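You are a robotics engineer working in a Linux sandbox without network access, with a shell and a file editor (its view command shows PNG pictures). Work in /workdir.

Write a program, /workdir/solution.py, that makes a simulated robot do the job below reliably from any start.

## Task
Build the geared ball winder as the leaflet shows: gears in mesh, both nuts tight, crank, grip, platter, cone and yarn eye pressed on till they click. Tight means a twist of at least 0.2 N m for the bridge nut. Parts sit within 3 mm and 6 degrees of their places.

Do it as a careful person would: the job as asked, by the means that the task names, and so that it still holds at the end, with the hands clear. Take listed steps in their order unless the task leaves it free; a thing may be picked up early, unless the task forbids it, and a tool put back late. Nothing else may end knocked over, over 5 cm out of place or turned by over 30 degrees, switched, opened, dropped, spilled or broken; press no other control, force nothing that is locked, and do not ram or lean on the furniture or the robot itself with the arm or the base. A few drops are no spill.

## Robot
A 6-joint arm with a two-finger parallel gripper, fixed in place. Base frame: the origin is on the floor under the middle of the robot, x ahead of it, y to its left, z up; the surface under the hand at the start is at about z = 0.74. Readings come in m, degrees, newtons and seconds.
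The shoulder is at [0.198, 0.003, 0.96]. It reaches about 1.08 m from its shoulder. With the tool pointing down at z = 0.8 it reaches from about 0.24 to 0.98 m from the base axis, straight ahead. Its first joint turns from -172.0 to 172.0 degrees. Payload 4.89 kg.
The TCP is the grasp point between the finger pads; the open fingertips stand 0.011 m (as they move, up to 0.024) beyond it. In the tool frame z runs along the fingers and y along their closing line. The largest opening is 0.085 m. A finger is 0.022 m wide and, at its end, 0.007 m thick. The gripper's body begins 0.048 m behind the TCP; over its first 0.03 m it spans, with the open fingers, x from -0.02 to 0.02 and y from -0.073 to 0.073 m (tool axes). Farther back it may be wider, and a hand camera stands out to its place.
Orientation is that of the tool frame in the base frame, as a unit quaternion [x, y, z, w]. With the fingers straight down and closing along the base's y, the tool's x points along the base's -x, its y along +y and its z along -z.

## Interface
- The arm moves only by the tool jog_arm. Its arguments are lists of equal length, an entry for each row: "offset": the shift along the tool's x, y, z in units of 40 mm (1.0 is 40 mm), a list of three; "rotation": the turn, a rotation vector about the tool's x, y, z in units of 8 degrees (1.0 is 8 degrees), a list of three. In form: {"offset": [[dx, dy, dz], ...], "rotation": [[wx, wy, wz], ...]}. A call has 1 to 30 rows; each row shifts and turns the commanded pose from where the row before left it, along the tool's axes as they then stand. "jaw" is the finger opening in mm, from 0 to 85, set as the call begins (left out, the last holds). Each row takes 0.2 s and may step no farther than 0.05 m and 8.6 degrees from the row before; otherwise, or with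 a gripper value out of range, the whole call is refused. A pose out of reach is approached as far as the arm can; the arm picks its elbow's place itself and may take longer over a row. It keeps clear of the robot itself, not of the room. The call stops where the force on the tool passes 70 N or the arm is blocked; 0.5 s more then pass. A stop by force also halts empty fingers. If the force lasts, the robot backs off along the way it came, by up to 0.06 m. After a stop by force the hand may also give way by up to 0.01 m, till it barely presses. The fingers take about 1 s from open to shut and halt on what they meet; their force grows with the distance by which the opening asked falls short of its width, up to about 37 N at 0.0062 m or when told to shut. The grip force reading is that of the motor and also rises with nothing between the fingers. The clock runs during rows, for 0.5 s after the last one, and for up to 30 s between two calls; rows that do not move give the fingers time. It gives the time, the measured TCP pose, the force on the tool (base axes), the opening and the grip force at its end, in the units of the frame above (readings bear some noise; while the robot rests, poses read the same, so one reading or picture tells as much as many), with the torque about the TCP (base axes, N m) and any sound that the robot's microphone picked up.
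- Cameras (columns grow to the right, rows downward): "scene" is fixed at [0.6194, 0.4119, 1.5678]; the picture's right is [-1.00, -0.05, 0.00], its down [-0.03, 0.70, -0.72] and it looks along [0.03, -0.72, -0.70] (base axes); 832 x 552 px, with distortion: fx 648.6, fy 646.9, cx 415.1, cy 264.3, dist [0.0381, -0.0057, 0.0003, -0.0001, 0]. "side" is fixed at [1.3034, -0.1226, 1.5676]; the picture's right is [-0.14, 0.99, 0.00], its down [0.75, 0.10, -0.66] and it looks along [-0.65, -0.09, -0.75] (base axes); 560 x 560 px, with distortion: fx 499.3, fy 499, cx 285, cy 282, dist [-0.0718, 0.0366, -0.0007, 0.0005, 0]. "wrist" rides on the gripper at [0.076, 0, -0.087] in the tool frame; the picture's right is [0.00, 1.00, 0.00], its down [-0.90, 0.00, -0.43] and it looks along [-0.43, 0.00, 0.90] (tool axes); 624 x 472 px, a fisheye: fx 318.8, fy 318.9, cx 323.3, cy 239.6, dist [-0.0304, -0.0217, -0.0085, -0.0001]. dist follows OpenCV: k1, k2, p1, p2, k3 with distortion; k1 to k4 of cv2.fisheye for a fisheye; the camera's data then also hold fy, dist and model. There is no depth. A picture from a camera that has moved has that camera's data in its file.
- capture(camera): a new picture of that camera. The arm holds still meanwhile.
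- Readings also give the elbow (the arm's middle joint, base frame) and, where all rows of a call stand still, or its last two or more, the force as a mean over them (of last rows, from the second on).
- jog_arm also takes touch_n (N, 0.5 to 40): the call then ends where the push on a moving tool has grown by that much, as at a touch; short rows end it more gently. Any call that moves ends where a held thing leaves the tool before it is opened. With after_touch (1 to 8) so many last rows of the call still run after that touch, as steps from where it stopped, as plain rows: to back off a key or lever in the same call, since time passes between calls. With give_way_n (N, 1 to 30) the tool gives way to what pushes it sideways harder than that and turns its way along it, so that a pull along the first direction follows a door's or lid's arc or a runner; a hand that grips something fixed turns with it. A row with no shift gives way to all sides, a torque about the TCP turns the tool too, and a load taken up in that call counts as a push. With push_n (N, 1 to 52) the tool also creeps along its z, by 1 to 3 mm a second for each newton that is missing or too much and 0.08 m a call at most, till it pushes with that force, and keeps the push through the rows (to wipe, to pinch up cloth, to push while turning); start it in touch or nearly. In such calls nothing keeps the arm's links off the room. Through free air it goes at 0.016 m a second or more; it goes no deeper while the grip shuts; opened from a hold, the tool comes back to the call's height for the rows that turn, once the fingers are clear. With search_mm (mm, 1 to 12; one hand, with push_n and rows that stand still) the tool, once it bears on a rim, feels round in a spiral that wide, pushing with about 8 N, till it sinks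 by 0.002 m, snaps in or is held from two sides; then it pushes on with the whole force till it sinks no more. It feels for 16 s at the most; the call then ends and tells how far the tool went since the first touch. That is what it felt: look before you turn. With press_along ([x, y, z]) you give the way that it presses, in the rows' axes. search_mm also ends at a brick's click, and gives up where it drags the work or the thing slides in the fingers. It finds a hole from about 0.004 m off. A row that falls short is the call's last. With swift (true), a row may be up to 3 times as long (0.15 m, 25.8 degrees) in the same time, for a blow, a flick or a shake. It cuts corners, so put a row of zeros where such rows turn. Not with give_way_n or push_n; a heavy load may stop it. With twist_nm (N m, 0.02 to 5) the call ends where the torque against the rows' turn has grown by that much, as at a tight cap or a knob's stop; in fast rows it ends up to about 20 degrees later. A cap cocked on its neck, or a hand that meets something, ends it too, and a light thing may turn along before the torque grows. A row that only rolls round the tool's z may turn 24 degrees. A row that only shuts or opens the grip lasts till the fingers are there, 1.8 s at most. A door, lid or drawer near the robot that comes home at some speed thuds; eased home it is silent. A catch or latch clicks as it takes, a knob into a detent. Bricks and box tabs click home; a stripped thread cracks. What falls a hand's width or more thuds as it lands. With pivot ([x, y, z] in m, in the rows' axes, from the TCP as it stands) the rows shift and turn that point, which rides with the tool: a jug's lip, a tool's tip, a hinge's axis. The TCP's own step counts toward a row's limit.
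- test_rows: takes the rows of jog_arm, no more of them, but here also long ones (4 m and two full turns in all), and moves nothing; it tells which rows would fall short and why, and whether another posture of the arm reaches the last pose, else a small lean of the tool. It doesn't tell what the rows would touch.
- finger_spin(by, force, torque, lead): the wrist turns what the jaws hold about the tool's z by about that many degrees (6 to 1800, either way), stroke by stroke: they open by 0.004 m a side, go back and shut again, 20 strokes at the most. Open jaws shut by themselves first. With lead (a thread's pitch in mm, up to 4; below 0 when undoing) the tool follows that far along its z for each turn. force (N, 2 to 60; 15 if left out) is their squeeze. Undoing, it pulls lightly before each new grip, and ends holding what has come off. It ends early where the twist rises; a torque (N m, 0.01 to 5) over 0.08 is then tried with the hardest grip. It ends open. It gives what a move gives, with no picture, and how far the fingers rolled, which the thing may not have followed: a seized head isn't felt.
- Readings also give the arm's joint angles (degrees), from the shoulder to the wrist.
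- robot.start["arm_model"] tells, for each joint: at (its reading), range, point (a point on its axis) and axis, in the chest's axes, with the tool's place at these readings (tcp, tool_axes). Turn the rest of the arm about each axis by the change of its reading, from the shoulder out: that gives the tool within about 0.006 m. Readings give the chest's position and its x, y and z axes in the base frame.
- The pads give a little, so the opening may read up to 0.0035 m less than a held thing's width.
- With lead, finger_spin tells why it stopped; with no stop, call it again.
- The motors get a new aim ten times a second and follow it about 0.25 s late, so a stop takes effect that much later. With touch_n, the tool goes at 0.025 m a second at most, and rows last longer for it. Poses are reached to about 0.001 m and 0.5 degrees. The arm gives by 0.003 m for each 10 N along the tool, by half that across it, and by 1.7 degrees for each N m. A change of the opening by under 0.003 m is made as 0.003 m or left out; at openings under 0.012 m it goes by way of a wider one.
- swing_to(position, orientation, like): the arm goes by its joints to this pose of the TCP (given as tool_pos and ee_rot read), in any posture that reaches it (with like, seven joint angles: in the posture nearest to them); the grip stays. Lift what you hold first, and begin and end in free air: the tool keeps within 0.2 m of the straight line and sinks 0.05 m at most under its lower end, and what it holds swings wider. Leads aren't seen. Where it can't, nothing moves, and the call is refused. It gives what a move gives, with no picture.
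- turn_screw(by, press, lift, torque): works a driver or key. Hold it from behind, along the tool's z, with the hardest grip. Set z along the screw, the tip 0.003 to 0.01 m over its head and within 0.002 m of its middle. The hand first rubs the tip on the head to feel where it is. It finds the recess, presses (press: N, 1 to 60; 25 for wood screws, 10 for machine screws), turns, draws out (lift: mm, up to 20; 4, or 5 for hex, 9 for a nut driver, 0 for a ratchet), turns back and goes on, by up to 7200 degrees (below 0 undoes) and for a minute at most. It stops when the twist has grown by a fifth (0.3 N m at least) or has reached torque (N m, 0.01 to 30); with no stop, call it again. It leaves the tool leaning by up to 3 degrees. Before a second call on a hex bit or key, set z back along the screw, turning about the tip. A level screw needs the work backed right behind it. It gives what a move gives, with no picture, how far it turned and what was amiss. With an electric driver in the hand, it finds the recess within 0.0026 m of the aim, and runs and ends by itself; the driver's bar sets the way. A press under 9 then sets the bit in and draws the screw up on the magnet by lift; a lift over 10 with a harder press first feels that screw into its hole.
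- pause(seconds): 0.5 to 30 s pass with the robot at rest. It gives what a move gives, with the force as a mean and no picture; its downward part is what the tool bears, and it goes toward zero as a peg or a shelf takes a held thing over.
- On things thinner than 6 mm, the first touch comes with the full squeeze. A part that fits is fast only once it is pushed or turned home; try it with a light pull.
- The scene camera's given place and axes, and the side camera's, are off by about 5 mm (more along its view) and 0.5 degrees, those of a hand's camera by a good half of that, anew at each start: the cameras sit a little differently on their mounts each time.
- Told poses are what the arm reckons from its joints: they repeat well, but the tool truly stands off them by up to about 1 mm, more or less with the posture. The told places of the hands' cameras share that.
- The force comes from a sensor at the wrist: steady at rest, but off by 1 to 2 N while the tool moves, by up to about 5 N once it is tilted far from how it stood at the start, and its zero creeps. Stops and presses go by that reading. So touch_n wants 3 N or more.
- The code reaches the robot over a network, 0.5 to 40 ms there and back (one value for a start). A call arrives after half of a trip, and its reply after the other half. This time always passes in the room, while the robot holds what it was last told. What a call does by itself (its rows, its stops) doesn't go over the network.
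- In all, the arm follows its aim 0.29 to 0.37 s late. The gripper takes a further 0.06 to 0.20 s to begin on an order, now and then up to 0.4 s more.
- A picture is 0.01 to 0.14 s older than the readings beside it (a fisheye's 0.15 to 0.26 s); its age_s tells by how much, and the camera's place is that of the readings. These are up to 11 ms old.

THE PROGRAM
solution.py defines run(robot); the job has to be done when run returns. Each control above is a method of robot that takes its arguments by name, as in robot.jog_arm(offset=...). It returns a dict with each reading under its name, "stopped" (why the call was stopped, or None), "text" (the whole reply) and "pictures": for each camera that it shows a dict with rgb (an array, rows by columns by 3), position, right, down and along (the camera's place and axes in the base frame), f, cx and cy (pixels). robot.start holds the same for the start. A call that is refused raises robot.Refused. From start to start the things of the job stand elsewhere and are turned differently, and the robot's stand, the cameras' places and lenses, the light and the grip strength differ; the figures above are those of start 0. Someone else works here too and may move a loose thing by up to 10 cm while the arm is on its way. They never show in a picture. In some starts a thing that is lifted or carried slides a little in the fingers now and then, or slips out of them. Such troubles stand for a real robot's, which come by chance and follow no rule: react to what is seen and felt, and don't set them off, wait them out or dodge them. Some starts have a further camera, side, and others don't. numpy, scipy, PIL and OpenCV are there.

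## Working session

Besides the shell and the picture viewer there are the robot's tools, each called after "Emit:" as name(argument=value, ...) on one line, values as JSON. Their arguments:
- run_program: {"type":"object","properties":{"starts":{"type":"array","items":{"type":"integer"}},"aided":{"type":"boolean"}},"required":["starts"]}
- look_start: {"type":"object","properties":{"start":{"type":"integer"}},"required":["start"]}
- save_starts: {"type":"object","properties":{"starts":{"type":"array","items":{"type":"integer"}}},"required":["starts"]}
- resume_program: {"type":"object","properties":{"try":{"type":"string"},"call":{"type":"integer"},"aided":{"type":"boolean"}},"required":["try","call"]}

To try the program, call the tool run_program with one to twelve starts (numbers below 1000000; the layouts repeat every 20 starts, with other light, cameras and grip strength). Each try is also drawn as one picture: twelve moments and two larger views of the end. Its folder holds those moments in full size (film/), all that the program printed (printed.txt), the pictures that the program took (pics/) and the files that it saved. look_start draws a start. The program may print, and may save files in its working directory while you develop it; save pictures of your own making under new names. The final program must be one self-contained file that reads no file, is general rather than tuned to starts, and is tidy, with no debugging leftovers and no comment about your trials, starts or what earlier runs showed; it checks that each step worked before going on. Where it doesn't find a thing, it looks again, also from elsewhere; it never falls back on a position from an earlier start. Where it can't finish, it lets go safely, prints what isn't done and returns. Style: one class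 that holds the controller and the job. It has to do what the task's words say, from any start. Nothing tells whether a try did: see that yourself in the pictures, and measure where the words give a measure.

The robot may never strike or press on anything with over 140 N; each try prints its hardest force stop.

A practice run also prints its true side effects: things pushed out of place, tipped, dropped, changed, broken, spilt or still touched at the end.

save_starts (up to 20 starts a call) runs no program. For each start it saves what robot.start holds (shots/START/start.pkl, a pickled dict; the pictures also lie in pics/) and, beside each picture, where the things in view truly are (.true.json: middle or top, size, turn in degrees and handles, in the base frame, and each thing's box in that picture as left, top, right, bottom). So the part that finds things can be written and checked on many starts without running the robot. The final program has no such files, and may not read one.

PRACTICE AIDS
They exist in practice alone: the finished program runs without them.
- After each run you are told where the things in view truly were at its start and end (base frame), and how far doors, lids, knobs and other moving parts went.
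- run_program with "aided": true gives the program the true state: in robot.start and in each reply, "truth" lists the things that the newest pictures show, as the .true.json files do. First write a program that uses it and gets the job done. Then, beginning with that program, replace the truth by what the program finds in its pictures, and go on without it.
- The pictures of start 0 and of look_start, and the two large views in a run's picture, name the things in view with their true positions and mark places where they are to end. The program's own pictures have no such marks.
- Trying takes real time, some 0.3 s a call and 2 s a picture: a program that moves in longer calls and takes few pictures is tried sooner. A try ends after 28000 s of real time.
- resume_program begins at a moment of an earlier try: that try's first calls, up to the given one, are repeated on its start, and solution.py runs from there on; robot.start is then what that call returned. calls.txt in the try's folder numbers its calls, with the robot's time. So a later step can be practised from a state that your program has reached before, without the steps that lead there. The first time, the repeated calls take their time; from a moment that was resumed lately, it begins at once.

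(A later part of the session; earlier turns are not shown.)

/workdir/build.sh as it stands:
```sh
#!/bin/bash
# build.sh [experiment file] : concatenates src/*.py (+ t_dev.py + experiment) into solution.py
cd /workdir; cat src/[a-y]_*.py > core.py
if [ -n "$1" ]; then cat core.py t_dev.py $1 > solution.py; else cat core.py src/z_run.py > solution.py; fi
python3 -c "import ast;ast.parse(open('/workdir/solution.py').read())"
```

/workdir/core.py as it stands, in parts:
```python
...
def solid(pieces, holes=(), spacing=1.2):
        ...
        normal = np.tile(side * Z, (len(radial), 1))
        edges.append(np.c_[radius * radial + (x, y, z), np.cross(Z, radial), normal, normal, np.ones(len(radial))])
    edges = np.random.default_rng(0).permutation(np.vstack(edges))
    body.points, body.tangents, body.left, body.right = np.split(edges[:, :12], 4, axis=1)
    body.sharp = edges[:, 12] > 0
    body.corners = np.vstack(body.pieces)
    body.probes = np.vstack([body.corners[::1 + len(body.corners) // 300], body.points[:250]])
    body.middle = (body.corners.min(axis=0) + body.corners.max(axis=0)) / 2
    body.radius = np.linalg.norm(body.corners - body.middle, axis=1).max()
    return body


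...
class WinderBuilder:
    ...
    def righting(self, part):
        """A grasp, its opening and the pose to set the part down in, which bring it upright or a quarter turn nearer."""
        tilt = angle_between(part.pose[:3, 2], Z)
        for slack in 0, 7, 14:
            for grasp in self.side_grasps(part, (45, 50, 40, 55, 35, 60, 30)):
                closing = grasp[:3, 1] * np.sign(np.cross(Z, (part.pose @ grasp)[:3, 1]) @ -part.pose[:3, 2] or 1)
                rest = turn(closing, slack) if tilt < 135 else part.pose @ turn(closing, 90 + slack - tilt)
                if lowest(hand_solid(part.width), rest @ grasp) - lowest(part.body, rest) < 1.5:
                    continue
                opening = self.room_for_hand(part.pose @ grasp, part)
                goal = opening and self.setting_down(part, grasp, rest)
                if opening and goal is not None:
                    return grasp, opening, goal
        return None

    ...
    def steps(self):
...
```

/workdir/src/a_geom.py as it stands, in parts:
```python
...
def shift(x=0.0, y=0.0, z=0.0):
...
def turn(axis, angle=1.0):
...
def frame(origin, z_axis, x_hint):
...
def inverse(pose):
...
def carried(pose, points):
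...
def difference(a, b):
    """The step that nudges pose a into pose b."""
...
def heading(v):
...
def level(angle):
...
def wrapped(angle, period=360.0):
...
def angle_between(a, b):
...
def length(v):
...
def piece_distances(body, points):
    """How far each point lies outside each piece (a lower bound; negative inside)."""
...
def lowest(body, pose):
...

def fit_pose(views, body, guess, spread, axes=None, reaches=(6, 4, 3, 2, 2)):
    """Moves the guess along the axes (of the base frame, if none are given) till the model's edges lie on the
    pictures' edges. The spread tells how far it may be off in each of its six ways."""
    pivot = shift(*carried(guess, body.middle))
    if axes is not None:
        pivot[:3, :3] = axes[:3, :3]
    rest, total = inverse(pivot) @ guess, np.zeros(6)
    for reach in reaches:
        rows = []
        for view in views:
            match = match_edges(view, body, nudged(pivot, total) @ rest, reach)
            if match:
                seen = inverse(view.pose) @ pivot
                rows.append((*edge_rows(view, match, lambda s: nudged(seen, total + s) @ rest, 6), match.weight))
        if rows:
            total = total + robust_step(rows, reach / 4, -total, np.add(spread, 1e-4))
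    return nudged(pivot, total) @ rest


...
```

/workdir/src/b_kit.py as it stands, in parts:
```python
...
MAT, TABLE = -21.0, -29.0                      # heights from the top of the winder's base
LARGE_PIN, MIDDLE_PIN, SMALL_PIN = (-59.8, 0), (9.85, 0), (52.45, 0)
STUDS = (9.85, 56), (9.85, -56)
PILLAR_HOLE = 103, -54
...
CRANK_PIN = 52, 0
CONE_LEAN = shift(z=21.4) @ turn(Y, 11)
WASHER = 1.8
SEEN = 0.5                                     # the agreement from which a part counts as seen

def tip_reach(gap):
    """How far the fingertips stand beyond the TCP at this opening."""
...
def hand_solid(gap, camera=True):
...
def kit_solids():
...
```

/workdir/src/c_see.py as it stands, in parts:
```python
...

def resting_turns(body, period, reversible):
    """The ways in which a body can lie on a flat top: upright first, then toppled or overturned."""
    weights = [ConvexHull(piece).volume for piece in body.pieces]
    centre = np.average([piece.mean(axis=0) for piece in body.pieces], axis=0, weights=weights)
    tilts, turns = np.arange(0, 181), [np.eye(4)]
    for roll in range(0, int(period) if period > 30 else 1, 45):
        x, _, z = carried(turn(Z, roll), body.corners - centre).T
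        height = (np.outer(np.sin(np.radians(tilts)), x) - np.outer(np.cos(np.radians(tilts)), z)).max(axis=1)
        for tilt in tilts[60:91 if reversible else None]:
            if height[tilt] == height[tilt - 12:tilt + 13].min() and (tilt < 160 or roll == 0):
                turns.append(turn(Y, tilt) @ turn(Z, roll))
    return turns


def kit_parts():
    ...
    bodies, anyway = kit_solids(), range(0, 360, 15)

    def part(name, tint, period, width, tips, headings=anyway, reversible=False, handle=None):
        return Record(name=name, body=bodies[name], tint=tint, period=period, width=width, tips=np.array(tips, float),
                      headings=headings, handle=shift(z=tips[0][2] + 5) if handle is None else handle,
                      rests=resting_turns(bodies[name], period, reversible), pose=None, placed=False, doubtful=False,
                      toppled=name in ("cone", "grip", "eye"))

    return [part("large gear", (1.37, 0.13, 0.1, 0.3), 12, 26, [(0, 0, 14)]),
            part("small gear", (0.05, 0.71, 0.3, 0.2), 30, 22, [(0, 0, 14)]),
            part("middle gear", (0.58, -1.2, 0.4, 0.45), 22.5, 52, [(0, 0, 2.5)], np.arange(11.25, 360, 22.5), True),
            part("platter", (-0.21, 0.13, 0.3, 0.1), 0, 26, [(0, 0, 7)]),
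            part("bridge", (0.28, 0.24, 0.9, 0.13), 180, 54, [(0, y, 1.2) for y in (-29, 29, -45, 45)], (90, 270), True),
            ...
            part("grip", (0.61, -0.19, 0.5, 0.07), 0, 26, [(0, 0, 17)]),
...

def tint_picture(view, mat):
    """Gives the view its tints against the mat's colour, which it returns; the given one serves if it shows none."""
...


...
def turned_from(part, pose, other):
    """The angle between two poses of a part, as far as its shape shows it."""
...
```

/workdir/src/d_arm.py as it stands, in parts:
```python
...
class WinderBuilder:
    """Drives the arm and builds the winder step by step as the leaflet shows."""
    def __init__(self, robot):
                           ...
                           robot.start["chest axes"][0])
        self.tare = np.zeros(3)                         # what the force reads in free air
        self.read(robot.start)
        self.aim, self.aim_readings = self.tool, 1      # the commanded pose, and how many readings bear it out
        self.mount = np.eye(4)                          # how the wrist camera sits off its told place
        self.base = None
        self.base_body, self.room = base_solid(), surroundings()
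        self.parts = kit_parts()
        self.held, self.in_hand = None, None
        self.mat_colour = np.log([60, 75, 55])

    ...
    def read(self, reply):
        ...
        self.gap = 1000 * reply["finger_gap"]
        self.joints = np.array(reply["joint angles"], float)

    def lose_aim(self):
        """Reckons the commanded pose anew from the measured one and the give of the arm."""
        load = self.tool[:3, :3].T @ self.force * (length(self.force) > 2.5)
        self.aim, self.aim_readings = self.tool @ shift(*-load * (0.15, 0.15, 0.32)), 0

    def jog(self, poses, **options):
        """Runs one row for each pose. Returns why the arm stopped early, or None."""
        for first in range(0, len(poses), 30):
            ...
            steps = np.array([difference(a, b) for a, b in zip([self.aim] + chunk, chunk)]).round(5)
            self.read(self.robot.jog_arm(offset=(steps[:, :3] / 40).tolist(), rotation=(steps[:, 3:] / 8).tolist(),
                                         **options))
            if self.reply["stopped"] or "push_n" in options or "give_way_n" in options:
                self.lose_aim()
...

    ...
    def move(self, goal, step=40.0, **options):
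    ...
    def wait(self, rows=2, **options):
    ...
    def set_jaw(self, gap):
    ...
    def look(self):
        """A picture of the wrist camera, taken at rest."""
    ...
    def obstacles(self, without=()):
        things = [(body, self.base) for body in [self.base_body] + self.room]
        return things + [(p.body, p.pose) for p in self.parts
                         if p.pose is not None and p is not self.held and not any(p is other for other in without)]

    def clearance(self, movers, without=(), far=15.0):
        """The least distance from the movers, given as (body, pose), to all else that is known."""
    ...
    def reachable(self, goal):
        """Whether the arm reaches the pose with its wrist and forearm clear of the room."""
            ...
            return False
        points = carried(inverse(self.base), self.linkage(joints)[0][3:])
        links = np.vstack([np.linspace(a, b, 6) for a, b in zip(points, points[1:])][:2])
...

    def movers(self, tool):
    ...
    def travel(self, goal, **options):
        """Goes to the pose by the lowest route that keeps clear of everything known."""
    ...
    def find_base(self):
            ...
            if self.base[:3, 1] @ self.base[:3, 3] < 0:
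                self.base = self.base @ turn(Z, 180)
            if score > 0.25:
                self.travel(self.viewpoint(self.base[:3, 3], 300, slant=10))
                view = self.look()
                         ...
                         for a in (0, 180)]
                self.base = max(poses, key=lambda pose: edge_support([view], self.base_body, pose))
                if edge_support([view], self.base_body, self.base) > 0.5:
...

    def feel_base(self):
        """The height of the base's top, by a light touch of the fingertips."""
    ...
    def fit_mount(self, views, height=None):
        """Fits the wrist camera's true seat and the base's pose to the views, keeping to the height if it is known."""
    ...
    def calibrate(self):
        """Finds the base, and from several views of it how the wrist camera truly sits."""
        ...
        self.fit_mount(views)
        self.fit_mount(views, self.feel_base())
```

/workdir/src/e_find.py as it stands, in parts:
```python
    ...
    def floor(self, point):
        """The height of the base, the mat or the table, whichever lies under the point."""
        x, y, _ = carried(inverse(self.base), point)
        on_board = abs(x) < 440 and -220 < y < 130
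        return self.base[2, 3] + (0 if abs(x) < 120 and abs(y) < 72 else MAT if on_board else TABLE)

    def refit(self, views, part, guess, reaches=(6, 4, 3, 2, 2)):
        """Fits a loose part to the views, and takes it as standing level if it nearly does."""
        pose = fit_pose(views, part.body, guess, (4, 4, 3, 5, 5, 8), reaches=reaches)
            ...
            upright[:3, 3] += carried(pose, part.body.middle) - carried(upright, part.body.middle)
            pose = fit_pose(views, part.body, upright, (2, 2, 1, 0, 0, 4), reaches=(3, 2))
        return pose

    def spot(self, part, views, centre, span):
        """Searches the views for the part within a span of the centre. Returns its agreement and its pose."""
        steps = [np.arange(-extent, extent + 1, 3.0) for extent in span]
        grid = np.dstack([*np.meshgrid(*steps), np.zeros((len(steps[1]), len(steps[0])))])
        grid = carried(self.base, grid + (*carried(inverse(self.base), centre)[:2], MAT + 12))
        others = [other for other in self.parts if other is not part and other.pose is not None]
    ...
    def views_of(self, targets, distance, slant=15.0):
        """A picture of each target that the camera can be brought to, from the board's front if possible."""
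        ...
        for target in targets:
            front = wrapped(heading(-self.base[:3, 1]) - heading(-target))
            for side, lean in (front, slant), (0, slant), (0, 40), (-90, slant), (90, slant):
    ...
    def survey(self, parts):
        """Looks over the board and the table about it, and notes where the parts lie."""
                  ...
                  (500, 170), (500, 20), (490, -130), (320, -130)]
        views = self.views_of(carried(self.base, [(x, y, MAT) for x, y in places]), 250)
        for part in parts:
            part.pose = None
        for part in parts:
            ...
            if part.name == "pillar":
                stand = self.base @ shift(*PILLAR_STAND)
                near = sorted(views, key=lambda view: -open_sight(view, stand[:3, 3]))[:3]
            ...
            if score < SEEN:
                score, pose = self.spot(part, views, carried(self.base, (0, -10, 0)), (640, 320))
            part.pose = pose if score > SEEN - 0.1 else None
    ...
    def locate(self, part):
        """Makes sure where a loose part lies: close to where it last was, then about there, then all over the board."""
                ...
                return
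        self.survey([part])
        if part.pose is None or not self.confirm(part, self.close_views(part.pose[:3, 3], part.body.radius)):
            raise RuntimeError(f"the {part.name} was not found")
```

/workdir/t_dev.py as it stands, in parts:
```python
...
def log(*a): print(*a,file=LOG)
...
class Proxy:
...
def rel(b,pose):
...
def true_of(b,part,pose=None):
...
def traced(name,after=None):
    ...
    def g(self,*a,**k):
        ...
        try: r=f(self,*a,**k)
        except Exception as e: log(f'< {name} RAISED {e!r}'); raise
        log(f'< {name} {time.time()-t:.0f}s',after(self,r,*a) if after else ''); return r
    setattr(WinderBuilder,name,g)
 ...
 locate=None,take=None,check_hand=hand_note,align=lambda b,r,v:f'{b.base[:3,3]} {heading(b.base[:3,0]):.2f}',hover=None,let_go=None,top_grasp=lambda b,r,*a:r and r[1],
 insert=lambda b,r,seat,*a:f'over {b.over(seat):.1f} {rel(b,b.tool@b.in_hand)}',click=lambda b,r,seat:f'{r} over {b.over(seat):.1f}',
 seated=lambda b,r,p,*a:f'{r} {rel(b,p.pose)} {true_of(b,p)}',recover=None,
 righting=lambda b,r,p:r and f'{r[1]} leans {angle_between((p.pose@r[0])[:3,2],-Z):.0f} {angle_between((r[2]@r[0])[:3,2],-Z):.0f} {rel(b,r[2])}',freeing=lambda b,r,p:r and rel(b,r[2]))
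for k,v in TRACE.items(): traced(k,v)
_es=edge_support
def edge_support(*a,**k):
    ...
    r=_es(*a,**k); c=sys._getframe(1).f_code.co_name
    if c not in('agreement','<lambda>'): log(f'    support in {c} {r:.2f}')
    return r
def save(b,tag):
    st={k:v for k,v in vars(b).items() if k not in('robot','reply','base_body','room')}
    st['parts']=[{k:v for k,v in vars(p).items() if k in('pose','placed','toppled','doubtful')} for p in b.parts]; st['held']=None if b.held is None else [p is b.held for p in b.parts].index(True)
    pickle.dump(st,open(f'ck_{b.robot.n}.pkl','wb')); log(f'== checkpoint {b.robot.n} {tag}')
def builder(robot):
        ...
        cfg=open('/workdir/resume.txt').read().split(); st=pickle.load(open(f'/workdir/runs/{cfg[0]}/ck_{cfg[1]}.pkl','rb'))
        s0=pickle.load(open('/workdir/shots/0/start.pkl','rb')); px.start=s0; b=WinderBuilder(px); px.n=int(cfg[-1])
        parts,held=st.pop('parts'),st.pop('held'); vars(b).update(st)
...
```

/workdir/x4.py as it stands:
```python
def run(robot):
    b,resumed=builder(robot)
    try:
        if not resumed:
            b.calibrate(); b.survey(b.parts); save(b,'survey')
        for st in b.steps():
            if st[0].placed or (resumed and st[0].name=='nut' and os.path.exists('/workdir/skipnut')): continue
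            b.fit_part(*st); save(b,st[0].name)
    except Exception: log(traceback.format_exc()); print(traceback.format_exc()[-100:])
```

```bash
cd /workdir; cp -r src src_bak1; python3 - <<'EOF'
import re
def sub(path, old, new):
    s=open(path).read(); assert s.count(old)==1,(path,old,s.count(old)); open(path,'w').write(s.replace(old,new))

sub('src/a_geom.py','''def fit_pose(views, body, guess, spread, axes=None, reaches=(6, 4, 3, 2, 2)):
    """Moves the guess along the axes (of the base frame, if none are given) till the model's edges lie on the
    pictures' edges. The spread tells how far it may be off in each of its six ways."""
    pivot = shift(*carried(guess, body.middle))
    if axes is not None:
        pivot[:3, :3] = axes[:3, :3]
''','''def fit_pose(views, body, guess, spread, pivot=None, reaches=(6, 4, 3, 2, 2)):
    """Shifts and turns the guess about the pivot (the body's middle, if none is given) till the model's edges lie on
    the pictures' edges. The spread tells how far it may be off in each of its six ways."""
    if pivot is None:
        pivot = shift(*carried(guess, body.middle))
''')

s=open('src/c_see.py').read()
a=s.index('def resting_turns'); b=s.index('def tint_picture')
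s=s[:a]+'''def centre_of_mass(body):
    weights = [ConvexHull(piece).volume for piece in body.pieces]
    return np.average([piece.mean(axis=0) for piece in body.pieces], axis=0, weights=weights)


def tipping_angle(body):
    """How far the upright body may lean and still fall back on its foot."""
    centre, foot = centre_of_mass(body), body.corners[body.corners[:, 2] < 0.1]
    return heading([centre[2], np.min(np.abs(foot[:, :2]).max(axis=0) - np.abs(centre[:2]))])


def resting_turns(body, period, reversible):
    """The ways in which a body can lie on a flat top: upright first, then toppled or overturned."""
    tilts, turns = np.arange(0, 181), [np.eye(4)]
    for roll in range(0, int(period) if period > 30 else 1, 45):
        x, _, z = carried(turn(Z, roll), body.corners - centre_of_mass(body)).T
        height = (np.outer(np.sin(np.radians(tilts)), x) - np.outer(np.cos(np.radians(tilts)), z)).max(axis=1)
        for tilt in tilts[60:91 if reversible else None]:
            if height[tilt] == height[tilt - 12:tilt + 13].min() and (tilt < 160 or roll == 0):
                turns.append(turn(Y, tilt) @ turn(Z, roll))
    return turns


def kit_parts():
    """The loose parts, in the leaflet's order.

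    tint: red and blue against green and the brightness, as logarithms against the mat's, and how far the hue may stray
    period: the turn after which the part looks the same (0 if it is round)
    seat, lead, joint: its place on the base, how far it slides down to there, and what holds it
    width, tips: what the fingers close on from above, and where their tips then are
    headings: the ways that the tool's x may point in that grasp
    handle: the middle and axis of the stretch by which the part is taken when it lies toppled
    """
    bodies = kit_solids()

    def part(name, tint, period, seat, lead, joint, width, tips, headings=range(0, 360, 15), reversible=False,
             handle=None):
        return Record(name=name, body=bodies[name], tint=tint, period=period, seat=seat, lead=lead, joint=joint,
                      width=width, tips=np.array(tips, float), headings=headings, reversible=reversible,
                      handle=shift(z=tips[0][2] + 5) if handle is None else handle,
                      rests=resting_turns(bodies[name], period, reversible), pose=None, doubtful=False,
                      toppled=name in ("cone", "grip", "eye"), fast=joint == "loose", placed=False)

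    crank_seat = shift(*LARGE_PIN, WASHER + 26) @ turn(Z, 180)
    return [
        part("large gear", (1.37, 0.13, 0.1, 0.3), 12, shift(*LARGE_PIN, WASHER), 30, "loose", 26, [(0, 0, 14)]),
        part("small gear", (0.05, 0.71, 0.3, 0.2), 30, shift(*SMALL_PIN, WASHER), 30, "loose", 22, [(0, 0, 14)]),
        part("middle gear", (0.58, -1.2, 0.4, 0.45), 22.5, shift(*MIDDLE_PIN, WASHER) @ turn(Z, 11.25), 21, "loose",
             52, [(0, 0, 2.5)], np.arange(11.25, 360, 22.5), reversible=True),
        *(part("spacer", (0.31, 0.22, 0.95, 0.09), 0, shift(*stud), 39, "loose", 18, [(0, 0, 4)], reversible=True)
          for stud in STUDS),
        part("bridge", (0.28, 0.24, 0.9, 0.13), 180, shift(*MIDDLE_PIN, 14.6), 24, "loose",
             54, [(0, y, 1.2) for y in (-29, 29, -45, 45)], (90, 270), reversible=True),
        *(part("nut", (0.35, 0.24, -0.25, 0.13), 30, shift(*stud, 22.6), 17, "thread", 27, [(0, 0, 5)],
               range(0, 360, 30)) for stud in STUDS),
        part("platter", (-0.21, 0.13, 0.3, 0.1), 0, shift(*SMALL_PIN, WASHER + 26), 10, "press", 26, [(0, 0, 7)]),
        part("crank", (0.3, 0.28, 0.2, 0.1), 360, crank_seat, 10, "press", 30, [(0, 0, 3)], (0, 180, 20, 160, 200, 340)),
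        part("cone", (0.31, 0.23, 1.05, 0.09), 360, shift(*SMALL_PIN, WASHER + 31), 16, "press",
             37, [(9.6, 0, 60)], (0, 180), handle=CONE_LEAN @ shift(z=22)),
        part("grip", (0.61, -0.19, 0.5, 0.07), 0, crank_seat @ shift(*CRANK_PIN, 10), 16, "press", 26, [(0, 0, 17)]),
        part("pillar", (0.28, 0.17, 0.3, 0.14), 0, shift(*PILLAR_HOLE, -16), 16, "loose", 12, [(0, 0, 45)]),
        part("eye", (1.09, -0.34, 0.25, 0.25), 180, shift(*PILLAR_HOLE, 57), 12, "press",
             18, [(0, 0, 3)], (35, 145, 215, 325), handle=shift(z=12)),
    ]


'''+s[b:]
open('src/c_see.py','w').write(s)

sub('src/d_arm.py','''        self.tare = np.zeros(3)                         # what the force reads in free air
''','''        self.tare = np.zeros(3)                         # what the force reads in free air
        self.clicks = 0                                 # how many the microphone has picked up
''')
sub('src/d_arm.py','''        self.base = None
''','''        self.base = None                                # the winder's base as it stands now
        self.board = None                               # the base as it first stood, for all that lies about it
''')
sub('src/d_arm.py','''        self.parts = kit_parts()
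''','''        self.parts = kit_parts()
        self.named = {part.name: part for part in self.parts}
''')
sub('src/d_arm.py','''        self.joints = np.array(reply["joint angles"], float)
''','''        self.joints = np.array(reply["joint angles"], float)
        self.clicks += "snap" in str(reply.get("heard"))

    def call(self, control, **arguments):
        try:
            self.read(control(**arguments))
        except self.robot.Refused as refusal:
            raise RuntimeError(f"a move was refused ({refusal})") from refusal
''')
sub('src/d_arm.py','''            self.read(self.robot.jog_arm(offset=(steps[:, :3] / 40).tolist(), rotation=(steps[:, 3:] / 8).tolist(),
                                         **options))
''','''            self.call(self.robot.jog_arm, offset=(steps[:, :3] / 40).tolist(), rotation=(steps[:, 3:] / 8).tolist(),
                      **options)
''')
sub('src/d_arm.py','''        things = [(body, self.base) for body in [self.base_body] + self.room]
''','''        things = [(self.base_body, self.base)] + [(body, self.board) for body in self.room]
''')
sub('src/d_arm.py','points = carried(inverse(self.base), self.linkage','points = carried(inverse(self.board), self.linkage')
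sub('src/d_arm.py','''                self.base = self.base @ turn(Z, 180)
            if score''','''                self.base = self.base @ turn(Z, 180)
            self.board = self.base
            if score''')
sub('src/d_arm.py','''                self.base = max(poses, key''','''                self.base = self.board = max(poses, key''')
sub('src/d_arm.py','''        self.fit_mount(views, self.feel_base())''','''        self.fit_mount(views, self.feel_base())
        self.board = self.base''')

sub('src/e_find.py','''        x, y, _ = carried(inverse(self.base), point)
        on_board = abs(x) < 440 and -220 < y < 130
        return self.base[2, 3] + (0 if abs(x) < 120 and abs(y) < 72 else MAT if on_board else TABLE)
''','''        if np.all(np.abs(carried(inverse(self.base), point)[:2]) < (120, 72)):
            return self.base[2, 3]
        x, y, _ = carried(inverse(self.board), point)
        return self.board[2, 3] + (MAT if abs(x) < 440 and -220 < y < 130 else TABLE)
''')
sub('src/e_find.py','grid = carried(self.base, grid + (*carried(inverse(self.base), centre)','grid = carried(self.board, grid + (*carried(inverse(self.board), centre)')
sub('src/e_find.py','heading(-self.base[:3, 1])','heading(-self.board[:3, 1])')
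sub('src/e_find.py','self.views_of(carried(self.base, [','self.views_of(carried(self.board, [')
sub('src/e_find.py','''        for part in parts:
            score, pose = 0.0, None''','''        for part in sorted(parts, key=lambda part: -part.body.radius):
            score, pose = 0.0, None''')
sub('src/e_find.py','stand = self.base @','stand = self.board @')
sub('src/e_find.py','carried(self.base, (0, -10, 0))','carried(self.board, (0, -10, 0))')
sub('src/e_find.py','''                return
        self.survey''','''                return
        self.survey''')
EOF
cat > src/f_grasp.py <<'EOF'

    # ------------------------------------------------------------ taking parts

    def room_for_hand(self, tool, part):
        """The widest opening, with some to spare, at which the hand fits about the part at this pose, or None."""
        for spare in 16, 11, 7:
            opening = min(85, part.width + spare)
            hands = (hand_solid(opening), shift(z=3) @ tool), (hand_solid(part.width), shift(z=2) @ tool)
            if self.clearance(hands, [part], 4.0) > 3:
                return opening if self.reachable(tool) and self.reachable(shift(z=45) @ tool) else None
        return None

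    @staticmethod
    def handy(tool):
        """How far the wrist stands from the middle of its range at this pose."""
        return abs(wrapped(heading(tool[:3, 0]) - heading(-tool[:3, 3])))

    def handiest_seat(self, part, grasp):
        """Of the turns of the part's seat that come to the same, the handiest with room for the hand, or None."""
        seat = self.seat_of(part)
        turns = [seat @ turn(Z, angle) for angle in np.arange(0, 360, part.period or 15)]
        turns.sort(key=lambda pose: self.handy(pose @ grasp))
        return next((pose for pose in turns if self.room_for_hand(pose @ grasp, part)), None)

    def top_grasp(self, part):
        """A grasp of the upright part, in its frame, with room where it stands and at its seat, and the opening."""
        for lean in (0,) if part.joint == "thread" else (0, 15, -15, 30, -30):
            for tips in part.tips:
                pads = [frame(tips + 11 * np.sin(np.radians(abs(lean))) * Z * (part.name != "bridge"), -Z, level(angle))
                        for angle in part.headings]
                grasps = [pad @ turn(Y, lean) @ shift(z=-tip_reach(part.width)) for pad in pads]
                options = []
                for grasp in sorted(grasps, key=lambda grasp: self.handy(part.pose @ grasp)):
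                    opening = self.room_for_hand(part.pose @ grasp, part)
                    if opening and self.handiest_seat(part, grasp) is not None:
                        options.append((grasp, opening))
                        if opening > part.width + 12:
                            break
                if options:
                    return max(options, key=lambda option: option[1])
        return None

    def close_on(self, part, grasp, opening):
        """Checks that the part is still there, and closes the fingers on it with a grasp given in its frame."""
        back = shift(z=-38)
        part.doubtful = True
        self.travel(part.pose @ grasp @ back, jaw=opening)
        view = self.look()
        lean = 1.5 * (angle_between(part.pose[:3, 2], Z) > 1)
        pose = fit_pose([view], part.body, part.pose, (2, 2, 0.3, lean, lean, 4), reaches=(8, 6, 4, 3, 2, 2))
        if edge_support([view], part.body, pose) < SEEN - 0.1 or length(difference(part.pose, pose)[:3]) > 8:
            raise RuntimeError(f"the {part.name} is not where it was")
        part.pose = pose
        goal = pose @ grasp
        self.move(goal @ back)
        if self.move(goal, 4, touch_n=7) and length(difference(self.tool, goal)[:3]) > 2.5:
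            self.move(goal @ back)
            raise RuntimeError(f"the fingers met something on their way to the {part.name}")
        self.wait(7, jaw=0)
        if not part.width - 5 < self.gap < part.width + 4:
            self.set_jaw(opening)
            self.move(goal @ back)
            raise RuntimeError(f"the {part.name} was not caught well")
        self.held, self.in_hand = part, inverse(self.tool) @ pose
        self.in_hand[1, 3] = inverse(grasp)[1, 3]

    def take(self, part, grasp, opening):
        """Picks the part up and lifts it clear."""
        self.close_on(part, grasp, opening)
        start = self.aim
        lifts = [shift(z=height) @ start for height in (20, 30, 45, 60)]
        lift = next((up for up in lifts if self.clearance(self.movers(up)[1:], far=6.0) > 5), lifts[-1])
        if self.move(lift, 5, touch_n=8) and self.holding():
            self.move(start, 5, touch_n=8)
            self.let_go()
            raise RuntimeError(f"the {part.name} does not come away")
        self.check_hand(self.look())

    def holding(self):
        return self.held is not None and self.gap > self.held.width - 6

    def check_grip(self):
        if not self.holding():
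            raise RuntimeError(f"the {self.held.name} slipped out of the fingers")

    def check_hand(self, view):
        """Renews how the held part sits in the fingers, and raises if it has left them."""
        self.check_grip()
        part, pads = self.held, self.tool @ shift(z=tip_reach(self.gap) - 8)
        pose = fit_pose([view], part.body, self.tool @ self.in_hand, (1, 0.3, 0.3, 0.5, 1, 2), pads)
        self.in_hand = inverse(self.tool) @ pose
        view.covers.append((part.body, pose))

    def let_go(self):
        part = self.held
        part.pose, self.held = self.tool @ self.in_hand, None
        self.set_jaw(self.room_for_hand(self.tool, part) or part.width + 7)
        self.move(self.aim @ shift(z=-40), 10)
EOF
cat > src/g_place.py <<'EOF'

    # ------------------------------------------------------------ putting parts on the winder

    def guides(self, part):
        """The fitted parts on whose exact pose the part's seat depends."""
        names = {"small gear": ["large gear"], "middle gear": ["large gear", "small gear"], "grip": ["crank"],
                 "eye": ["pillar"]}
        return [self.named[name] for name in names.get(part.name, [])]

    def seat_of(self, part):
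        """Where the part is to end, as the base and the parts on it stand now."""
        seat, guides = self.base @ part.seat, self.guides(part)
        if part.name.endswith("gear") and guides:
            teeth = [wrapped(heading((inverse(self.base @ gear.seat) @ gear.pose)[:3, 0]) / gear.period, 1.0)
                     for gear in guides]
            ahead = teeth[0] + np.mean(wrapped(np.subtract(teeth, teeth[0]), 1.0))
            return seat @ turn(Z, ahead * part.period * (1 if part.name == "small gear" else -1))
        for guide in guides:
            standing = frame(guide.pose[:3, 3], guide.pose[:3, 2], (guide.pose if guide.period else seat)[:3, 0])
            seat[:2, 3] = (standing @ inverse(guide.seat) @ part.seat)[:2, 3]
        return seat

    def among_placed(self, view, but=None):
        """The view, with all that is on the winder noted as things that can hide others."""
        covers = [(part.body, part.pose) for part in self.parts if part.placed and part is not but]
        return Record(**{**vars(view), "covers": view.covers + covers})

    def align(self, view):
        """Fits the base anew to this view, and with it all that is built on it."""
        view = self.among_placed(view)
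        base = fit_pose([view], self.base_body, self.base, (1, 1, 0.1, 0, 0, 0.2), reaches=(5, 3, 2, 2))
        edge_support([view], self.base_body, base)
        for part in self.parts:
            if part.placed:
                part.pose = base @ inverse(self.base) @ part.pose
        self.base = base

    def hover(self):
        """Brings the held part over its seat, and lines it up by a picture that shows both. Returns the seat."""
        part = self.held
        for attempt in range(4):
            grasp = inverse(self.in_hand)
            seat = self.handiest_seat(part, grasp)
            if seat is None:
                raise RuntimeError(f"there is no room for the hand at the place of the {part.name}")
            goal = shift(z=part.lead + 5) @ seat @ grasp
            error = difference(self.tool, goal)
            if attempt and length(error[:3]) < 2 and length(error[3:]) < 3:
                self.move(goal)
                return seat
            self.travel(goal)
            view = self.look()
            self.check_hand(view)
            self.align(view)
            for guide in self.guides(part):
                spread = (0.2, 0.2, 0.1, 0, 0, 2) if guide.period else (0.2, 0.2, 0.1, 0.4, 0.4, 0)
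                guide.pose = fit_pose([self.among_placed(view, guide)], guide.body, guide.pose, spread, guide.pose)
        raise RuntimeError(f"the {part.name} could not be lined up with its place")

    def over(self, seat):
        """How high the held part stands over the seat."""
        return (self.tool @ self.in_hand)[2, 3] - seat[2, 3]

    def push(self, force, rows=7, **options):
        """Presses straight down with this force."""
        self.wait(rows, push_n=force, press_along=(-self.aim[2, :3]).tolist(), **options)

    def lower(self, seat):
        """Lowers the held part till it touches. Tells whether it went as far as it goes without force."""
        self.move(shift(z=-self.over(seat) - 2) @ self.aim, 2.5, touch_n=6)
        self.check_grip()
        return self.over(seat) < SLACK[self.held.joint]

    def insert(self, seat):
        """Slides the held part down to its seat, feeling for the hole at a rim and for the gaps between teeth."""
        part = self.held
        for twist in 3, -6, 9, -12, 16:
            if self.lower(seat):
                return
            if part.name == "middle gear" and 8 < self.over(seat) < 15:
                pose = self.tool @ self.in_hand
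                raised = shift(z=2) @ self.tool
                self.jog([raised, pose @ turn(Z, twist) @ inverse(pose) @ raised])
            elif abs(twist) < 9:
                self.push(9, search_mm=3)
                self.move(self.tool)
        if self.over(seat) > part.lead - 5:
            raise RuntimeError(f"the {part.name} did not go onto its place")

    def press_till_click(self, part, forces):
        """Presses down harder and harder till the part clicks, or till the tool has sunk more than the part can."""
        clicks, top = self.clicks, self.tool[2, 3]
        for force in forces:
            self.push(force)
            if self.clicks > clicks or top - self.tool[2, 3] > 4.5:
                break
        self.move(self.tool)
        part.fast = self.clicks > clicks

    def press_from_above(self, part):
        """Presses a part home that sits on its place, with the tips of the shut fingers."""
        top = carried(part.pose, (0, 0, part.body.corners[:, 2].max()))
        poses = [frame(top + (tip_reach(0) + 8) * Z, -Z, level(angle)) for angle in range(0, 360, 30)]
        poses = [pose for pose in poses if self.reachable(pose)
                 and self.clearance([(hand_solid(0), shift(z=-14) @ pose)], [part]) > 3]
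        if not poses:
            raise RuntimeError(f"there is no room to press on the {part.name}")
        above = min(poses, key=self.handy)
        self.travel(shift(z=25) @ above)
        self.set_jaw(0)
        self.move(above)
        if self.move(shift(z=-18) @ above, 2, touch_n=5):
            self.press_till_click(part, (15, 25, 34, 42))
        self.move(shift(z=25) @ above)
        self.set_jaw(part.width + 16)

    def screw_down(self, seat):
        """Spins the held nut down its stud till it is tight."""
        nut = self.held
        self.push(5, 4)
        while not nut.fast and self.over(seat) > -2:
            turns = np.clip(self.over(seat) + 2.5, 1, 5)
            self.call(self.robot.finger_spin, by=round(360 * turns), force=20, torque=0.35, lead=1.0)
            self.lose_aim()
            nut.fast = "torque asked" in str(self.reply["stopped"])
            if self.reply["stopped"]:
                break

    def on_seat(self, part, slack):
        """Whether the part is noted as sitting on its seat, at most the slack over it."""
        seat = self.seat_of(part)
        step = difference(seat, part.pose)
        turned = angle_between(part.pose[:3, 2], Z) if part.joint == "thread" else turned_from(part, part.pose, seat)
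        return length(step[:2]) < 2.5 and step[2] < slack and turned < 5

    def check_seat(self, part):
        """Renews from a picture how a part sits that has been let go at its place."""
        view = self.look()
        self.align(view)
        view = self.among_placed(view)
        seat = self.seat_of(part)
        resting = frame(seat[:3, 3], Z, part.pose[:3, 0])
        guesses = [shift(z=height) @ resting for height in np.arange(0, part.lead + 2, 4)]
        poses = [fit_pose([view], part.body, guess, (0.3, 0.3, 2, 0.7, 0.7, 5), guess) for guess in guesses]
        supports = [edge_support([view], part.body, pose) for pose in poses]
        part.pose, part.doubtful = poses[np.argmax(supports)], max(supports) < SEEN - 0.1
EOF
cat > src/h_turn.py <<'EOF'

    # ------------------------------------------------------------ standing toppled parts up

    def side_grasps(self, part, leans):
        """Grasps across the handle of a toppled part, in its frame, that lean toward its top end; firmest first."""
        handle, grasps = part.pose @ part.handle, []
        ways = [heading(handle[:3, 2])] if handle[2, 2] > -0.97 else range(0, 360, 45)
        floor = lowest(part.body, part.pose)
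        for way, lean, side in itertools.product(ways, leans, (0, 180)):
            pad = frame(handle[:3, 3], -Z, level(way)) @ turn(Y, -lean) @ turn(Z, side)
            for depth, offset in itertools.product((10, 7, 5.5, 4), np.arange(-6, 6.1, 1.5)):
                tool = pad @ shift(offset, 0, depth - tip_reach(part.width))
                if lowest(hand_solid(part.width), tool) > floor - 3:
                    grasps.append((abs(offset) - 0.7 * depth + 0.15 * abs(lean - leans[0]), inverse(part.pose) @ tool))
        return [grasp for _, grasp in sorted(grasps, key=lambda item: item[0])]

    def free_places(self, part):
        """Places on the mat that are well clear of other things, the nearest first."""
        places = carried(self.board, [(x, y, MAT) for x in range(-280, 321, 40) for y in (-160, -120, -60, 0)])
        others = [(self.base_body, self.base)] + [(other.body, other.pose) for other in self.parts
                                                  if other is not part and other.pose is not None]
        for body, pose in others:
            places = places[piece_distances(body, carried(inverse(pose), places)).min(axis=1) > part.body.radius + 30]
        return sorted(places, key=lambda place: length(place - part.pose[:3, 3]))

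    def setting_down(self, part, grasp, rest, places):
        """A pose on one of the places, turned as the rest, in which the part can be let go from this grasp."""
        rest = shift(*-carried(rest, part.body.middle) * (1, 1, 0) - lowest(part.body, rest) * Z) @ rest
        if lowest(hand_solid(part.width), rest @ grasp) < 1.5:
            return None
        for place in places[:8]:
            poses = [shift(*place) @ turn(Z, angle) @ rest for angle in range(0, 360, 30)]
            for pose in sorted(poses, key=lambda pose: self.handy(pose @ grasp))[:7]:
                if (self.room_for_hand(pose @ grasp, part) or 0) > part.width + 12:
                    return pose
        return None

    def righting(self, part):
        """A grasp, its opening and the pose to set the part down in, which bring it upright or a quarter turn nearer."""
        tilt, places = angle_between(part.pose[:3, 2], Z), self.free_places(part)
        grasps = self.side_grasps(part, (45, 50, 40, 55, 35, 60, 30))
        for slack in np.arange(0, 0.66 * tipping_angle(part.body), 7):
            for grasp in grasps:
                closing = grasp[:3, 1] * np.sign(np.cross(Z, (part.pose @ grasp)[:3, 1]) @ -part.pose[:3, 2] or 1)
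                rest = turn(closing, slack) if tilt < 135 else part.pose @ turn(closing, 90 + slack - tilt)
                if lowest(hand_solid(part.width), rest @ grasp) - lowest(part.body, rest) < 1.5:
                    continue
                opening = self.room_for_hand(part.pose @ grasp, part)
                goal = opening and self.setting_down(part, grasp, rest, places)
                if opening and goal is not None:
                    return grasp, opening, goal
        return None

    def freeing(self, part):
        """A grasp, its opening and a pose to lay the part down in, away from where it is hard to get at."""
        places = [place for place in self.free_places(part) if length(place - part.pose[:3, 3]) > 60]
        for grasp in self.side_grasps(part, (0, 15, -15, 30, -30, -45)):
            opening = self.room_for_hand(part.pose @ grasp, part)
            goal = opening and self.setting_down(part, grasp, part.pose, places)
            if opening and goal is not None:
                return grasp, opening, goal
        return None

    def set_down(self, goal):
        """Sets the held part down on the mat in the given pose."""
        self.travel(shift(z=12) @ goal @ inverse(self.in_hand))
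        self.check_hand(self.look())
        self.move(shift(z=6) @ goal @ inverse(self.in_hand))
        self.move(shift(z=-9) @ self.aim, 1.5, touch_n=3)
        self.let_go()

    def put_aside(self):
        """Sets the held part down on a free place of the mat as it is, or else on whatever is under it."""
        part = self.held
        part.pose = self.tool @ self.in_hand
        goal = self.setting_down(part, inverse(self.in_hand), part.pose, self.free_places(part))
        if goal is not None:
            return self.set_down(goal)
        self.move(shift(z=self.board[2, 3] + TABLE - lowest(part.body, part.pose)) @ self.aim, 5, touch_n=4)
        self.let_go()
EOF
cat > src/i_job.py <<'EOF'

    # ------------------------------------------------------------ the job

    def pick_up(self, part):
        """Takes an upright part from above; stands a toppled one up, or moves one that is hard to get at."""
        upright = angle_between(part.pose[:3, 2], Z) < 25
        plan = self.top_grasp(part) if upright else None
        if plan:
            return self.take(part, *plan)
        plan = (not upright and self.righting(part)) or self.freeing(part)
        if not plan:
            part.doubtful = True
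            raise RuntimeError(f"there is no room to take the {part.name}")
        self.take(part, *plan[:2])
        self.set_down(plan[2])

    def put_on(self, part):
        """Puts the held part on its seat, makes it fast and lets it go."""
        seat = self.hover()
        self.insert(seat)
        if part.joint == "press":
            self.press_till_click(part, (12, 19, 25, 31, 38))
        elif part.joint == "thread":
            self.screw_down(seat)
        self.let_go()
        self.check_seat(part)

    def make_fast(self, part):
        """Presses or screws home a part that sits loose on its seat."""
        if part.joint == "press":
            self.press_from_above(part)
        else:
            plan = self.top_grasp(part)
            if not plan:
                raise RuntimeError(f"there is no room to turn the {part.name}")
            self.close_on(part, *plan)
            self.screw_down(self.seat_of(part))
            self.let_go()
        self.check_seat(part)

    def recover(self):
        """After a setback: notes where a lost part fell, and raises the hand clear."""
        self.wait(2)
        if self.held and not self.holding():
            part, pose, self.held = self.held, self.tool @ self.in_hand, None
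            part.pose = shift(z=self.floor(pose[:3, 3]) - lowest(part.body, pose)) @ pose
            part.toppled = part.doubtful = True
        rises = [shift(z=height) @ self.aim for height in range(0, 100, 10)]
        self.move(next((up for up in rises if self.clearance(self.movers(up)) > 12), rises[-1]), 10)

    def fit_part(self, part):
        """Works on one part till it is seen to sit on its seat and is fast there."""
        trouble, misses = "it would not stay on its place", 0
        for _ in range(24):
            try:
                if self.held and misses > 1:
                    misses = 0
                    self.put_aside()
                elif self.held:
                    misses += 1
                    self.put_on(part)
                elif part.pose is None or part.doubtful or part.toppled:
                    self.locate(part)
                    part.doubtful = part.toppled = False
                elif part.fast and self.on_seat(part, SLACK["loose"]):
                    part.placed = True
                    return
                elif self.on_seat(part, SLACK[part.joint]):
                    self.make_fast(part)
                else:
                    part.fast, misses = part.joint == "loose", 0
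                    self.pick_up(part)
            except RuntimeError as setback:
                trouble = setback
                self.recover()
        raise RuntimeError(f"the {part.name} is not fitted: {trouble}")

    def withdraw(self):
        """Lets go of whatever is held, and lifts the open hand well clear."""
        for _ in range(3):
            try:
                self.recover()
                if self.held:
                    self.put_aside()
                self.move(shift(z=max(0, self.board[2, 3] + 200 - self.aim[2, 3])) @ self.aim, jaw=85)
                return
            except RuntimeError as setback:
                print(f"The hand is not clear yet: {setback}.")

    def build(self):
        try:
            self.calibrate()
            self.survey(self.parts)
            for part in self.parts:
                self.fit_part(part)
            print("The winder is built.")
        except RuntimeError as trouble:
            print(f"Stopped, as {trouble}. Not fitted: {', '.join(p.name for p in self.parts if not p.placed)}.")
        self.withdraw()
EOF
cat > src/z_run.py <<'EOF'


def run(robot):
    WinderBuilder(robot).build()
EOF
python3 - <<'EOF'
p='/workdir/src/b_kit.py'; s=open(p).read()
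s=s.replace('''SEEN = 0.5 ''','''SLACK = {"loose": 2.0, "press": 3.0, "thread": 7.5}     # how far over its seat a part may stop that is not fast yet
SEEN = 0.5 ''')
open(p,'w').write(s)
p='/workdir/t_dev.py'; s=open(p).read()
a=s.index(' insert=lambda'); b=s.index(' righting=lambda')
s=s[:a]+''' insert=lambda b,r,seat,*a:f'over {b.over(seat):.1f} {rel(b,b.tool@b.in_hand)}',press_till_click=lambda b,r,p,f:f'{p.fast}',press_from_above=None,put_aside=None,
 check_seat=lambda b,r,p,*a:f'doubt {p.doubtful} off {difference(b.seat_of(p),p.pose)[:3].round(1)} turned {turned_from(p,p.pose,b.seat_of(p)):.1f} {rel(b,p.pose)} {true_of(b,p)}',recover=None,close_on=None,
 fit_part=lambda b,r,p:save(b,p.name) or '',
'''+s[b:]
s=s.replace("""    if c not in('agreement','<lambda>'): log(f'    support in {c} {r:.2f}')""","""    if c not in('agreement','<lambda>'): SUP.append(f'{r:.2f}')""").replace('_es=edge_support','_es=edge_support; SUP=[]')
s=s.replace("""after(self,r,*a) if after else ''); return r""","""after(self,r,*a) if after else '',f'sup {" ".join(SUP)}' if SUP else ''); SUP.clear(); return r""")
s=s.replace("""log(f'< {name} RAISED {e!r}'); raise""","""log(f'< {name} RAISED {e!r}',SUP) if not hasattr(e,'told') else 0; e.told=1; SUP.clear(); raise""")
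s=s.replace("not in('robot','reply','base_body','room')","not in('robot','reply','base_body','room','named')").replace("'toppled','doubtful')","'toppled','doubtful','fast')")
open(p,'w').write(s)
open('/workdir/x4.py','w').write('''def run(robot):
    b,resumed=builder(robot)
    try:
        if not resumed:
            b.calibrate(); b.survey(b.parts); save(b,'survey')
        for p in b.parts:
            if not p.placed: b.fit_part(p)
        print('built')
    except Exception: log(traceback.format_exc()); print(traceback.format_exc()[-100:])
    b.withdraw()
''')
EOF
./build.sh x4.py; rm -f skipnut; python3 - <<'EOF'
exec(open('/workdir/dev.py').read())
import pickle
s0=pickle.load(open('/workdir/shots/0/start.pkl','rb'))
b=WinderBuilder(Record(start=s0))
st=pickle.load(open('/workdir/runs/016_start1/ck_394.pkl','rb'))
b.base=b.board=st['base']
old=['large gear','small gear','middle gear','platter','bridge','cone','crank','eye','grip','nut','nut','spacer','spacer','pillar']
for p in b.parts:
    i=old.index(p.name); old[i]=None; vars(p).update(st['parts'][i]); print(p.name,round(tipping_angle(p.body)),[round(angle_between(r[:3,2],Z)) for r in p.rests],p.placed and difference(b.seat_of(p),p.pose)[:3].round(1))
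e=b.named['eye']
for k in range(4):
    t=time.time(); r=b.righting(e); print(time.time()-t, r and (r[1],angle_between((e.pose@r[0])[:3,2],-Z),angle_between((r[2]@r[0])[:3,2],-Z),angle_between(r[2][:3,2],Z), carried(inverse(r[0]),(0,0,12))-(0,0,tip_reach(18))))
    e.pose=shift(z=-0.4)@e.pose
e.pose=b.base@shift(280,-120,MAT); g=b.top_grasp(e); print(g, heading((inverse(b.base)@b.handiest_seat(e,g[0])@g[0])[:3,0]))
EOF
```

```text
large gear 81 [0, 149, 180] [ 0.3  0.1 -0.8]
small gear 60 [0, 121, 180] [-0.1  0.6 -0.8]
middle gear 77 [0, 90] [-0.3  0.3 -0.4]
spacer 51 [0, 90] [ 0.4 -0.7 -1. ]
spacer 51 [0, 90] [-0.6 -0.1 -1.1]
bridge 82 [0, 90] [-0.2 -0.3 -0.5]
nut 35 [0, 90, 180] [  -0. -112.   -0.]
nut 35 [0, 90, 180] False
platter 82 [0, 180] [-0.2  0.8 -0.8]
crank 62 [0, 107, 180, 107, 90, 136, 90, 90, 90, 90, 136, 107] [0.6 0.1 1.7]
cone 27 [0, 86, 169, 88, 95, 102, 105, 102, 95, 88] [-0.7  0.3  0.2]
grip 21 [0, 83, 180] [-0.6 -1.   0.6]
pillar 9 [0, 90] [-0.6  2.8 -3.3]
eye 43 [0, 88, 90, 90, 90] False
1.5088319778442383 (34, 30.000000000173664, 55.39882211085673, 21.00000000027754, array([ 1.5, -0. , -4. ]))
2.713432788848877 (34, 35.00000000013673, 43.398822110907965, 28.000000000187534, array([ 3., -0., -4.]))
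1.7428607940673828 (34, 30.000000000173664, 48.39882211088642, 28.000000000187534, array([ 3.,  0., -4.]))
2.184877634048462 None
(array([[-0.82, -0.57,  0.  ,  0.  ],
       [-0.57,  0.82,  0.  ,  0.  ],
       [ 0.  ,  0.  , -1.  , 27.59],
       [ 0.  ,  0.  ,  0.  ,  1.  ]]), 34) -145.0
```

```bash
cd /workdir; python3 - <<'EOF'
import json
for n in ('yarn eye','crank grip','winding cone','winder crank'):
    print(n,[t.get('tilt') for k in range(20) for t in json.load(open(f'shots/{k}/pics/000_scene.true.json'))['things'] if t['name']==n])
EOF
```

```text
yarn eye [109, 109, 109, 109, 109, 109, 109, 109, 109, 109, 109, 109, 109, 109, 109, 109, 109, 109, 102, 109]
crank grip [83, 83, 85, 83, 85, 103, 83, 83, 85, 85, 85, 83, 83, 83, 85, 85, 83, 85, 83, 104]
winding cone [104, 92, 89, 92, 89, 92, 89, 89, 104, 92, 102, 92, 91, 92, 84, 89, 84, 100, 92, 89]
winder crank [0, 0, 0, 0, 0, 0, 0, 0, 0, 0, 11, 0, 0, 0, 0, 0, 0, 0, 0, 0]
```

```bash
cd /workdir; python3 - <<'EOF'
def sub(path, old, new):
    s=open(path).read(); assert s.count(old)==1,(path,old,s.count(old)); open(path,'w').write(s.replace(old,new))
s=open('src/c_see.py').read(); a=s.index('def centre_of_mass'); b=s.index('def resting_turns'); s=s[:a]+s[b:]
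s=s.replace('body.corners - centre_of_mass(body)','body.corners - body.middle'); open('src/c_see.py','w').write(s)
sub('src/h_turn.py','''        floor = lowest(part.body, part.pose)
''','''        floor = self.floor(handle[:3, 3]) + 1.3
''')
sub('src/h_turn.py','''            for depth, offset in itertools.product((10, 7, 5.5, 4), np.arange(-6, 6.1, 1.5)):
                tool = pad @ shift(offset, 0, depth - tip_reach(part.width))
                if lowest(hand_solid(part.width), tool) > floor - 3:
                    grasps.append((abs(offset) - 0.7 * depth + 0.15 * abs(lean - leans[0]), inverse(part.pose) @ tool))
''','''            for offset in np.arange(-7.5, 7.6, 1.5):
                tool = pad @ shift(offset, 0, -tip_reach(part.width))
                deepest = min(10.0, (lowest(hand_solid(part.width), tool) - floor) / -pad[2, 2])
                for depth in np.arange(deepest, 2.7, -3):
                    cost = abs(offset) + 25 / depth + 0.15 * abs(lean - leans[0])
                    grasps.append((cost, inverse(part.pose) @ tool @ shift(z=depth)))
''')
sub('src/h_turn.py','np.arange(0, 0.66 * tipping_angle(part.body), 7)','0, 7, 14')
sub('src/e_find.py','''            pose = fit_pose(views, part.body, upright, (2, 2, 1, 0, 0, 4), reaches=(3, 2))
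        return pose
''','''            pose = fit_pose(views, part.body, upright, (2, 2, 1, 0, 0, 4), reaches=(3, 2))
        lift = lowest(part.body, pose) - self.floor(carried(pose, part.body.middle))
        if abs(lift) < 1.5:
            pose = fit_pose(views, part.body, shift(z=-lift) @ pose, (1, 1, 0, 0, 0, 2), reaches=(3, 2))
        return pose
''')
sub('src/e_find.py','"""Fits a loose part to the views, and takes it as standing level if it nearly does."""','"""Fits a loose part to the views, and takes it as standing level, and on the floor, if it nearly does."""')
EOF
./build.sh x4.py; cat > d5.py <<'EOF'
exec(open('/workdir/dev.py').read())
import pickle
s0=pickle.load(open('/workdir/shots/0/start.pkl','rb'))
b=WinderBuilder(Record(start=s0))
st=pickle.load(open('/workdir/runs/016_start1/ck_394.pkl','rb'))
b.base=b.board=st['base']
old=['large gear','small gear','middle gear','platter','bridge','cone','crank','eye','grip','nut','nut','spacer','spacer','pillar']
for p in b.parts:
    i=old.index(p.name); old[i]=None; vars(p).update(st['parts'][i])
for p in b.parts:
  for rest in p.rests[1:]:
    pose=turn(Z,30)@rest; p.pose=b.base@shift(280,-120,MAT-lowest(p.body,pose))@pose
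    t=time.time(); r=b.righting(p); print(p.name,round(angle_between(rest[:3,2],Z)),f'{time.time()-t:.1f}s', r and np.r_[r[1],angle_between((p.pose@r[0])[:3,2],-Z),angle_between((r[2]@r[0])[:3,2],-Z),angle_between(r[2][:3,2],Z), carried(inverse(r[0]),p.handle[:3,3])-(0,0,tip_reach(p.width))].round(1))
  p.pose=None
EOF
OMP_NUM_THREADS=1 python3 d5.py
```

```text
large gear 149 18.0s None
large gear 180 2.7s [42. 60. 30. 90. -0.  0. -7.]
small gear 121 0.2s [38.  50.  64.   7.   0.   0.  -3.6]
small gear 180 3.1s [38. 45. 45. 90. -0. -0. -4.]
middle gear 90 0.1s [68.  45.  45.   0.  -7.5 -0.  -4. ]
spacer 90 0.1s None
spacer 90 0.1s None
bridge 90 0.1s [70. 50. 33.  7. -3.  0. -4.]
nut 90 1.0s None
nut 180 0.4s None
nut 90 1.1s None
nut 180 0.4s None
platter 180 3.0s [42.  60.  30.  90.  -7.5  0.  -3.3]
crank 180 0.4s [46. 45. 45. 90. -0. -0. -7.]
crank 107 0.1s [46.  45.  62.   0.  -7.5 -0.  -7. ]
crank 136 8.7s None
crank 136 9.4s None
crank 107 0.1s [46.  45.  62.   0.  -7.5 -0.  -7. ]
cone 86 0.1s [ 53.  45.  41.   0.   0.   0. -10.]
cone 169 0.2s [ 53.  45.  34.  98.   0.  -0. -10.]
cone 88 0.0s [ 53.   45.   43.5   0.    0.   -0.  -10. ]
cone 95 0.1s [ 53.  45.  51.   0.   0.   0. -10.]
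cone 102 0.0s [ 53.   45.   57.4   0.    0.   -0.  -10. ]
cone 105 0.0s [ 53.  45.  60.   0.   0.   0. -10.]
cone 102 0.0s [ 53.   45.   57.4   0.   -0.   -0.  -10. ]
cone 95 0.0s [ 53.  45.  51.   0.   0.  -0. -10.]
cone 88 0.0s [ 53.   45.   43.5   0.    0.    0.  -10. ]
grip 83 0.0s [42.  45.  38.   0.   0.   0.  -4.5]
grip 180 0.2s [42. 60. 30. 90. -0. -0. -7.]
pillar 90 0.0s [28.  45.  45.   0.   7.5  0.  -3.2]
eye 88 0.0s [34.  55.  33.   0.  -3.   0.  -2.9]
eye 98 0.1s [34.  30.  61.   7.  -0.   0.  -2.8]
eye 111 0.1s [34.  50.  47.  14.   3.   0.  -2.7]
eye 98 0.0s [34.  30.  61.   7.   0.  -0.  -2.8]
```

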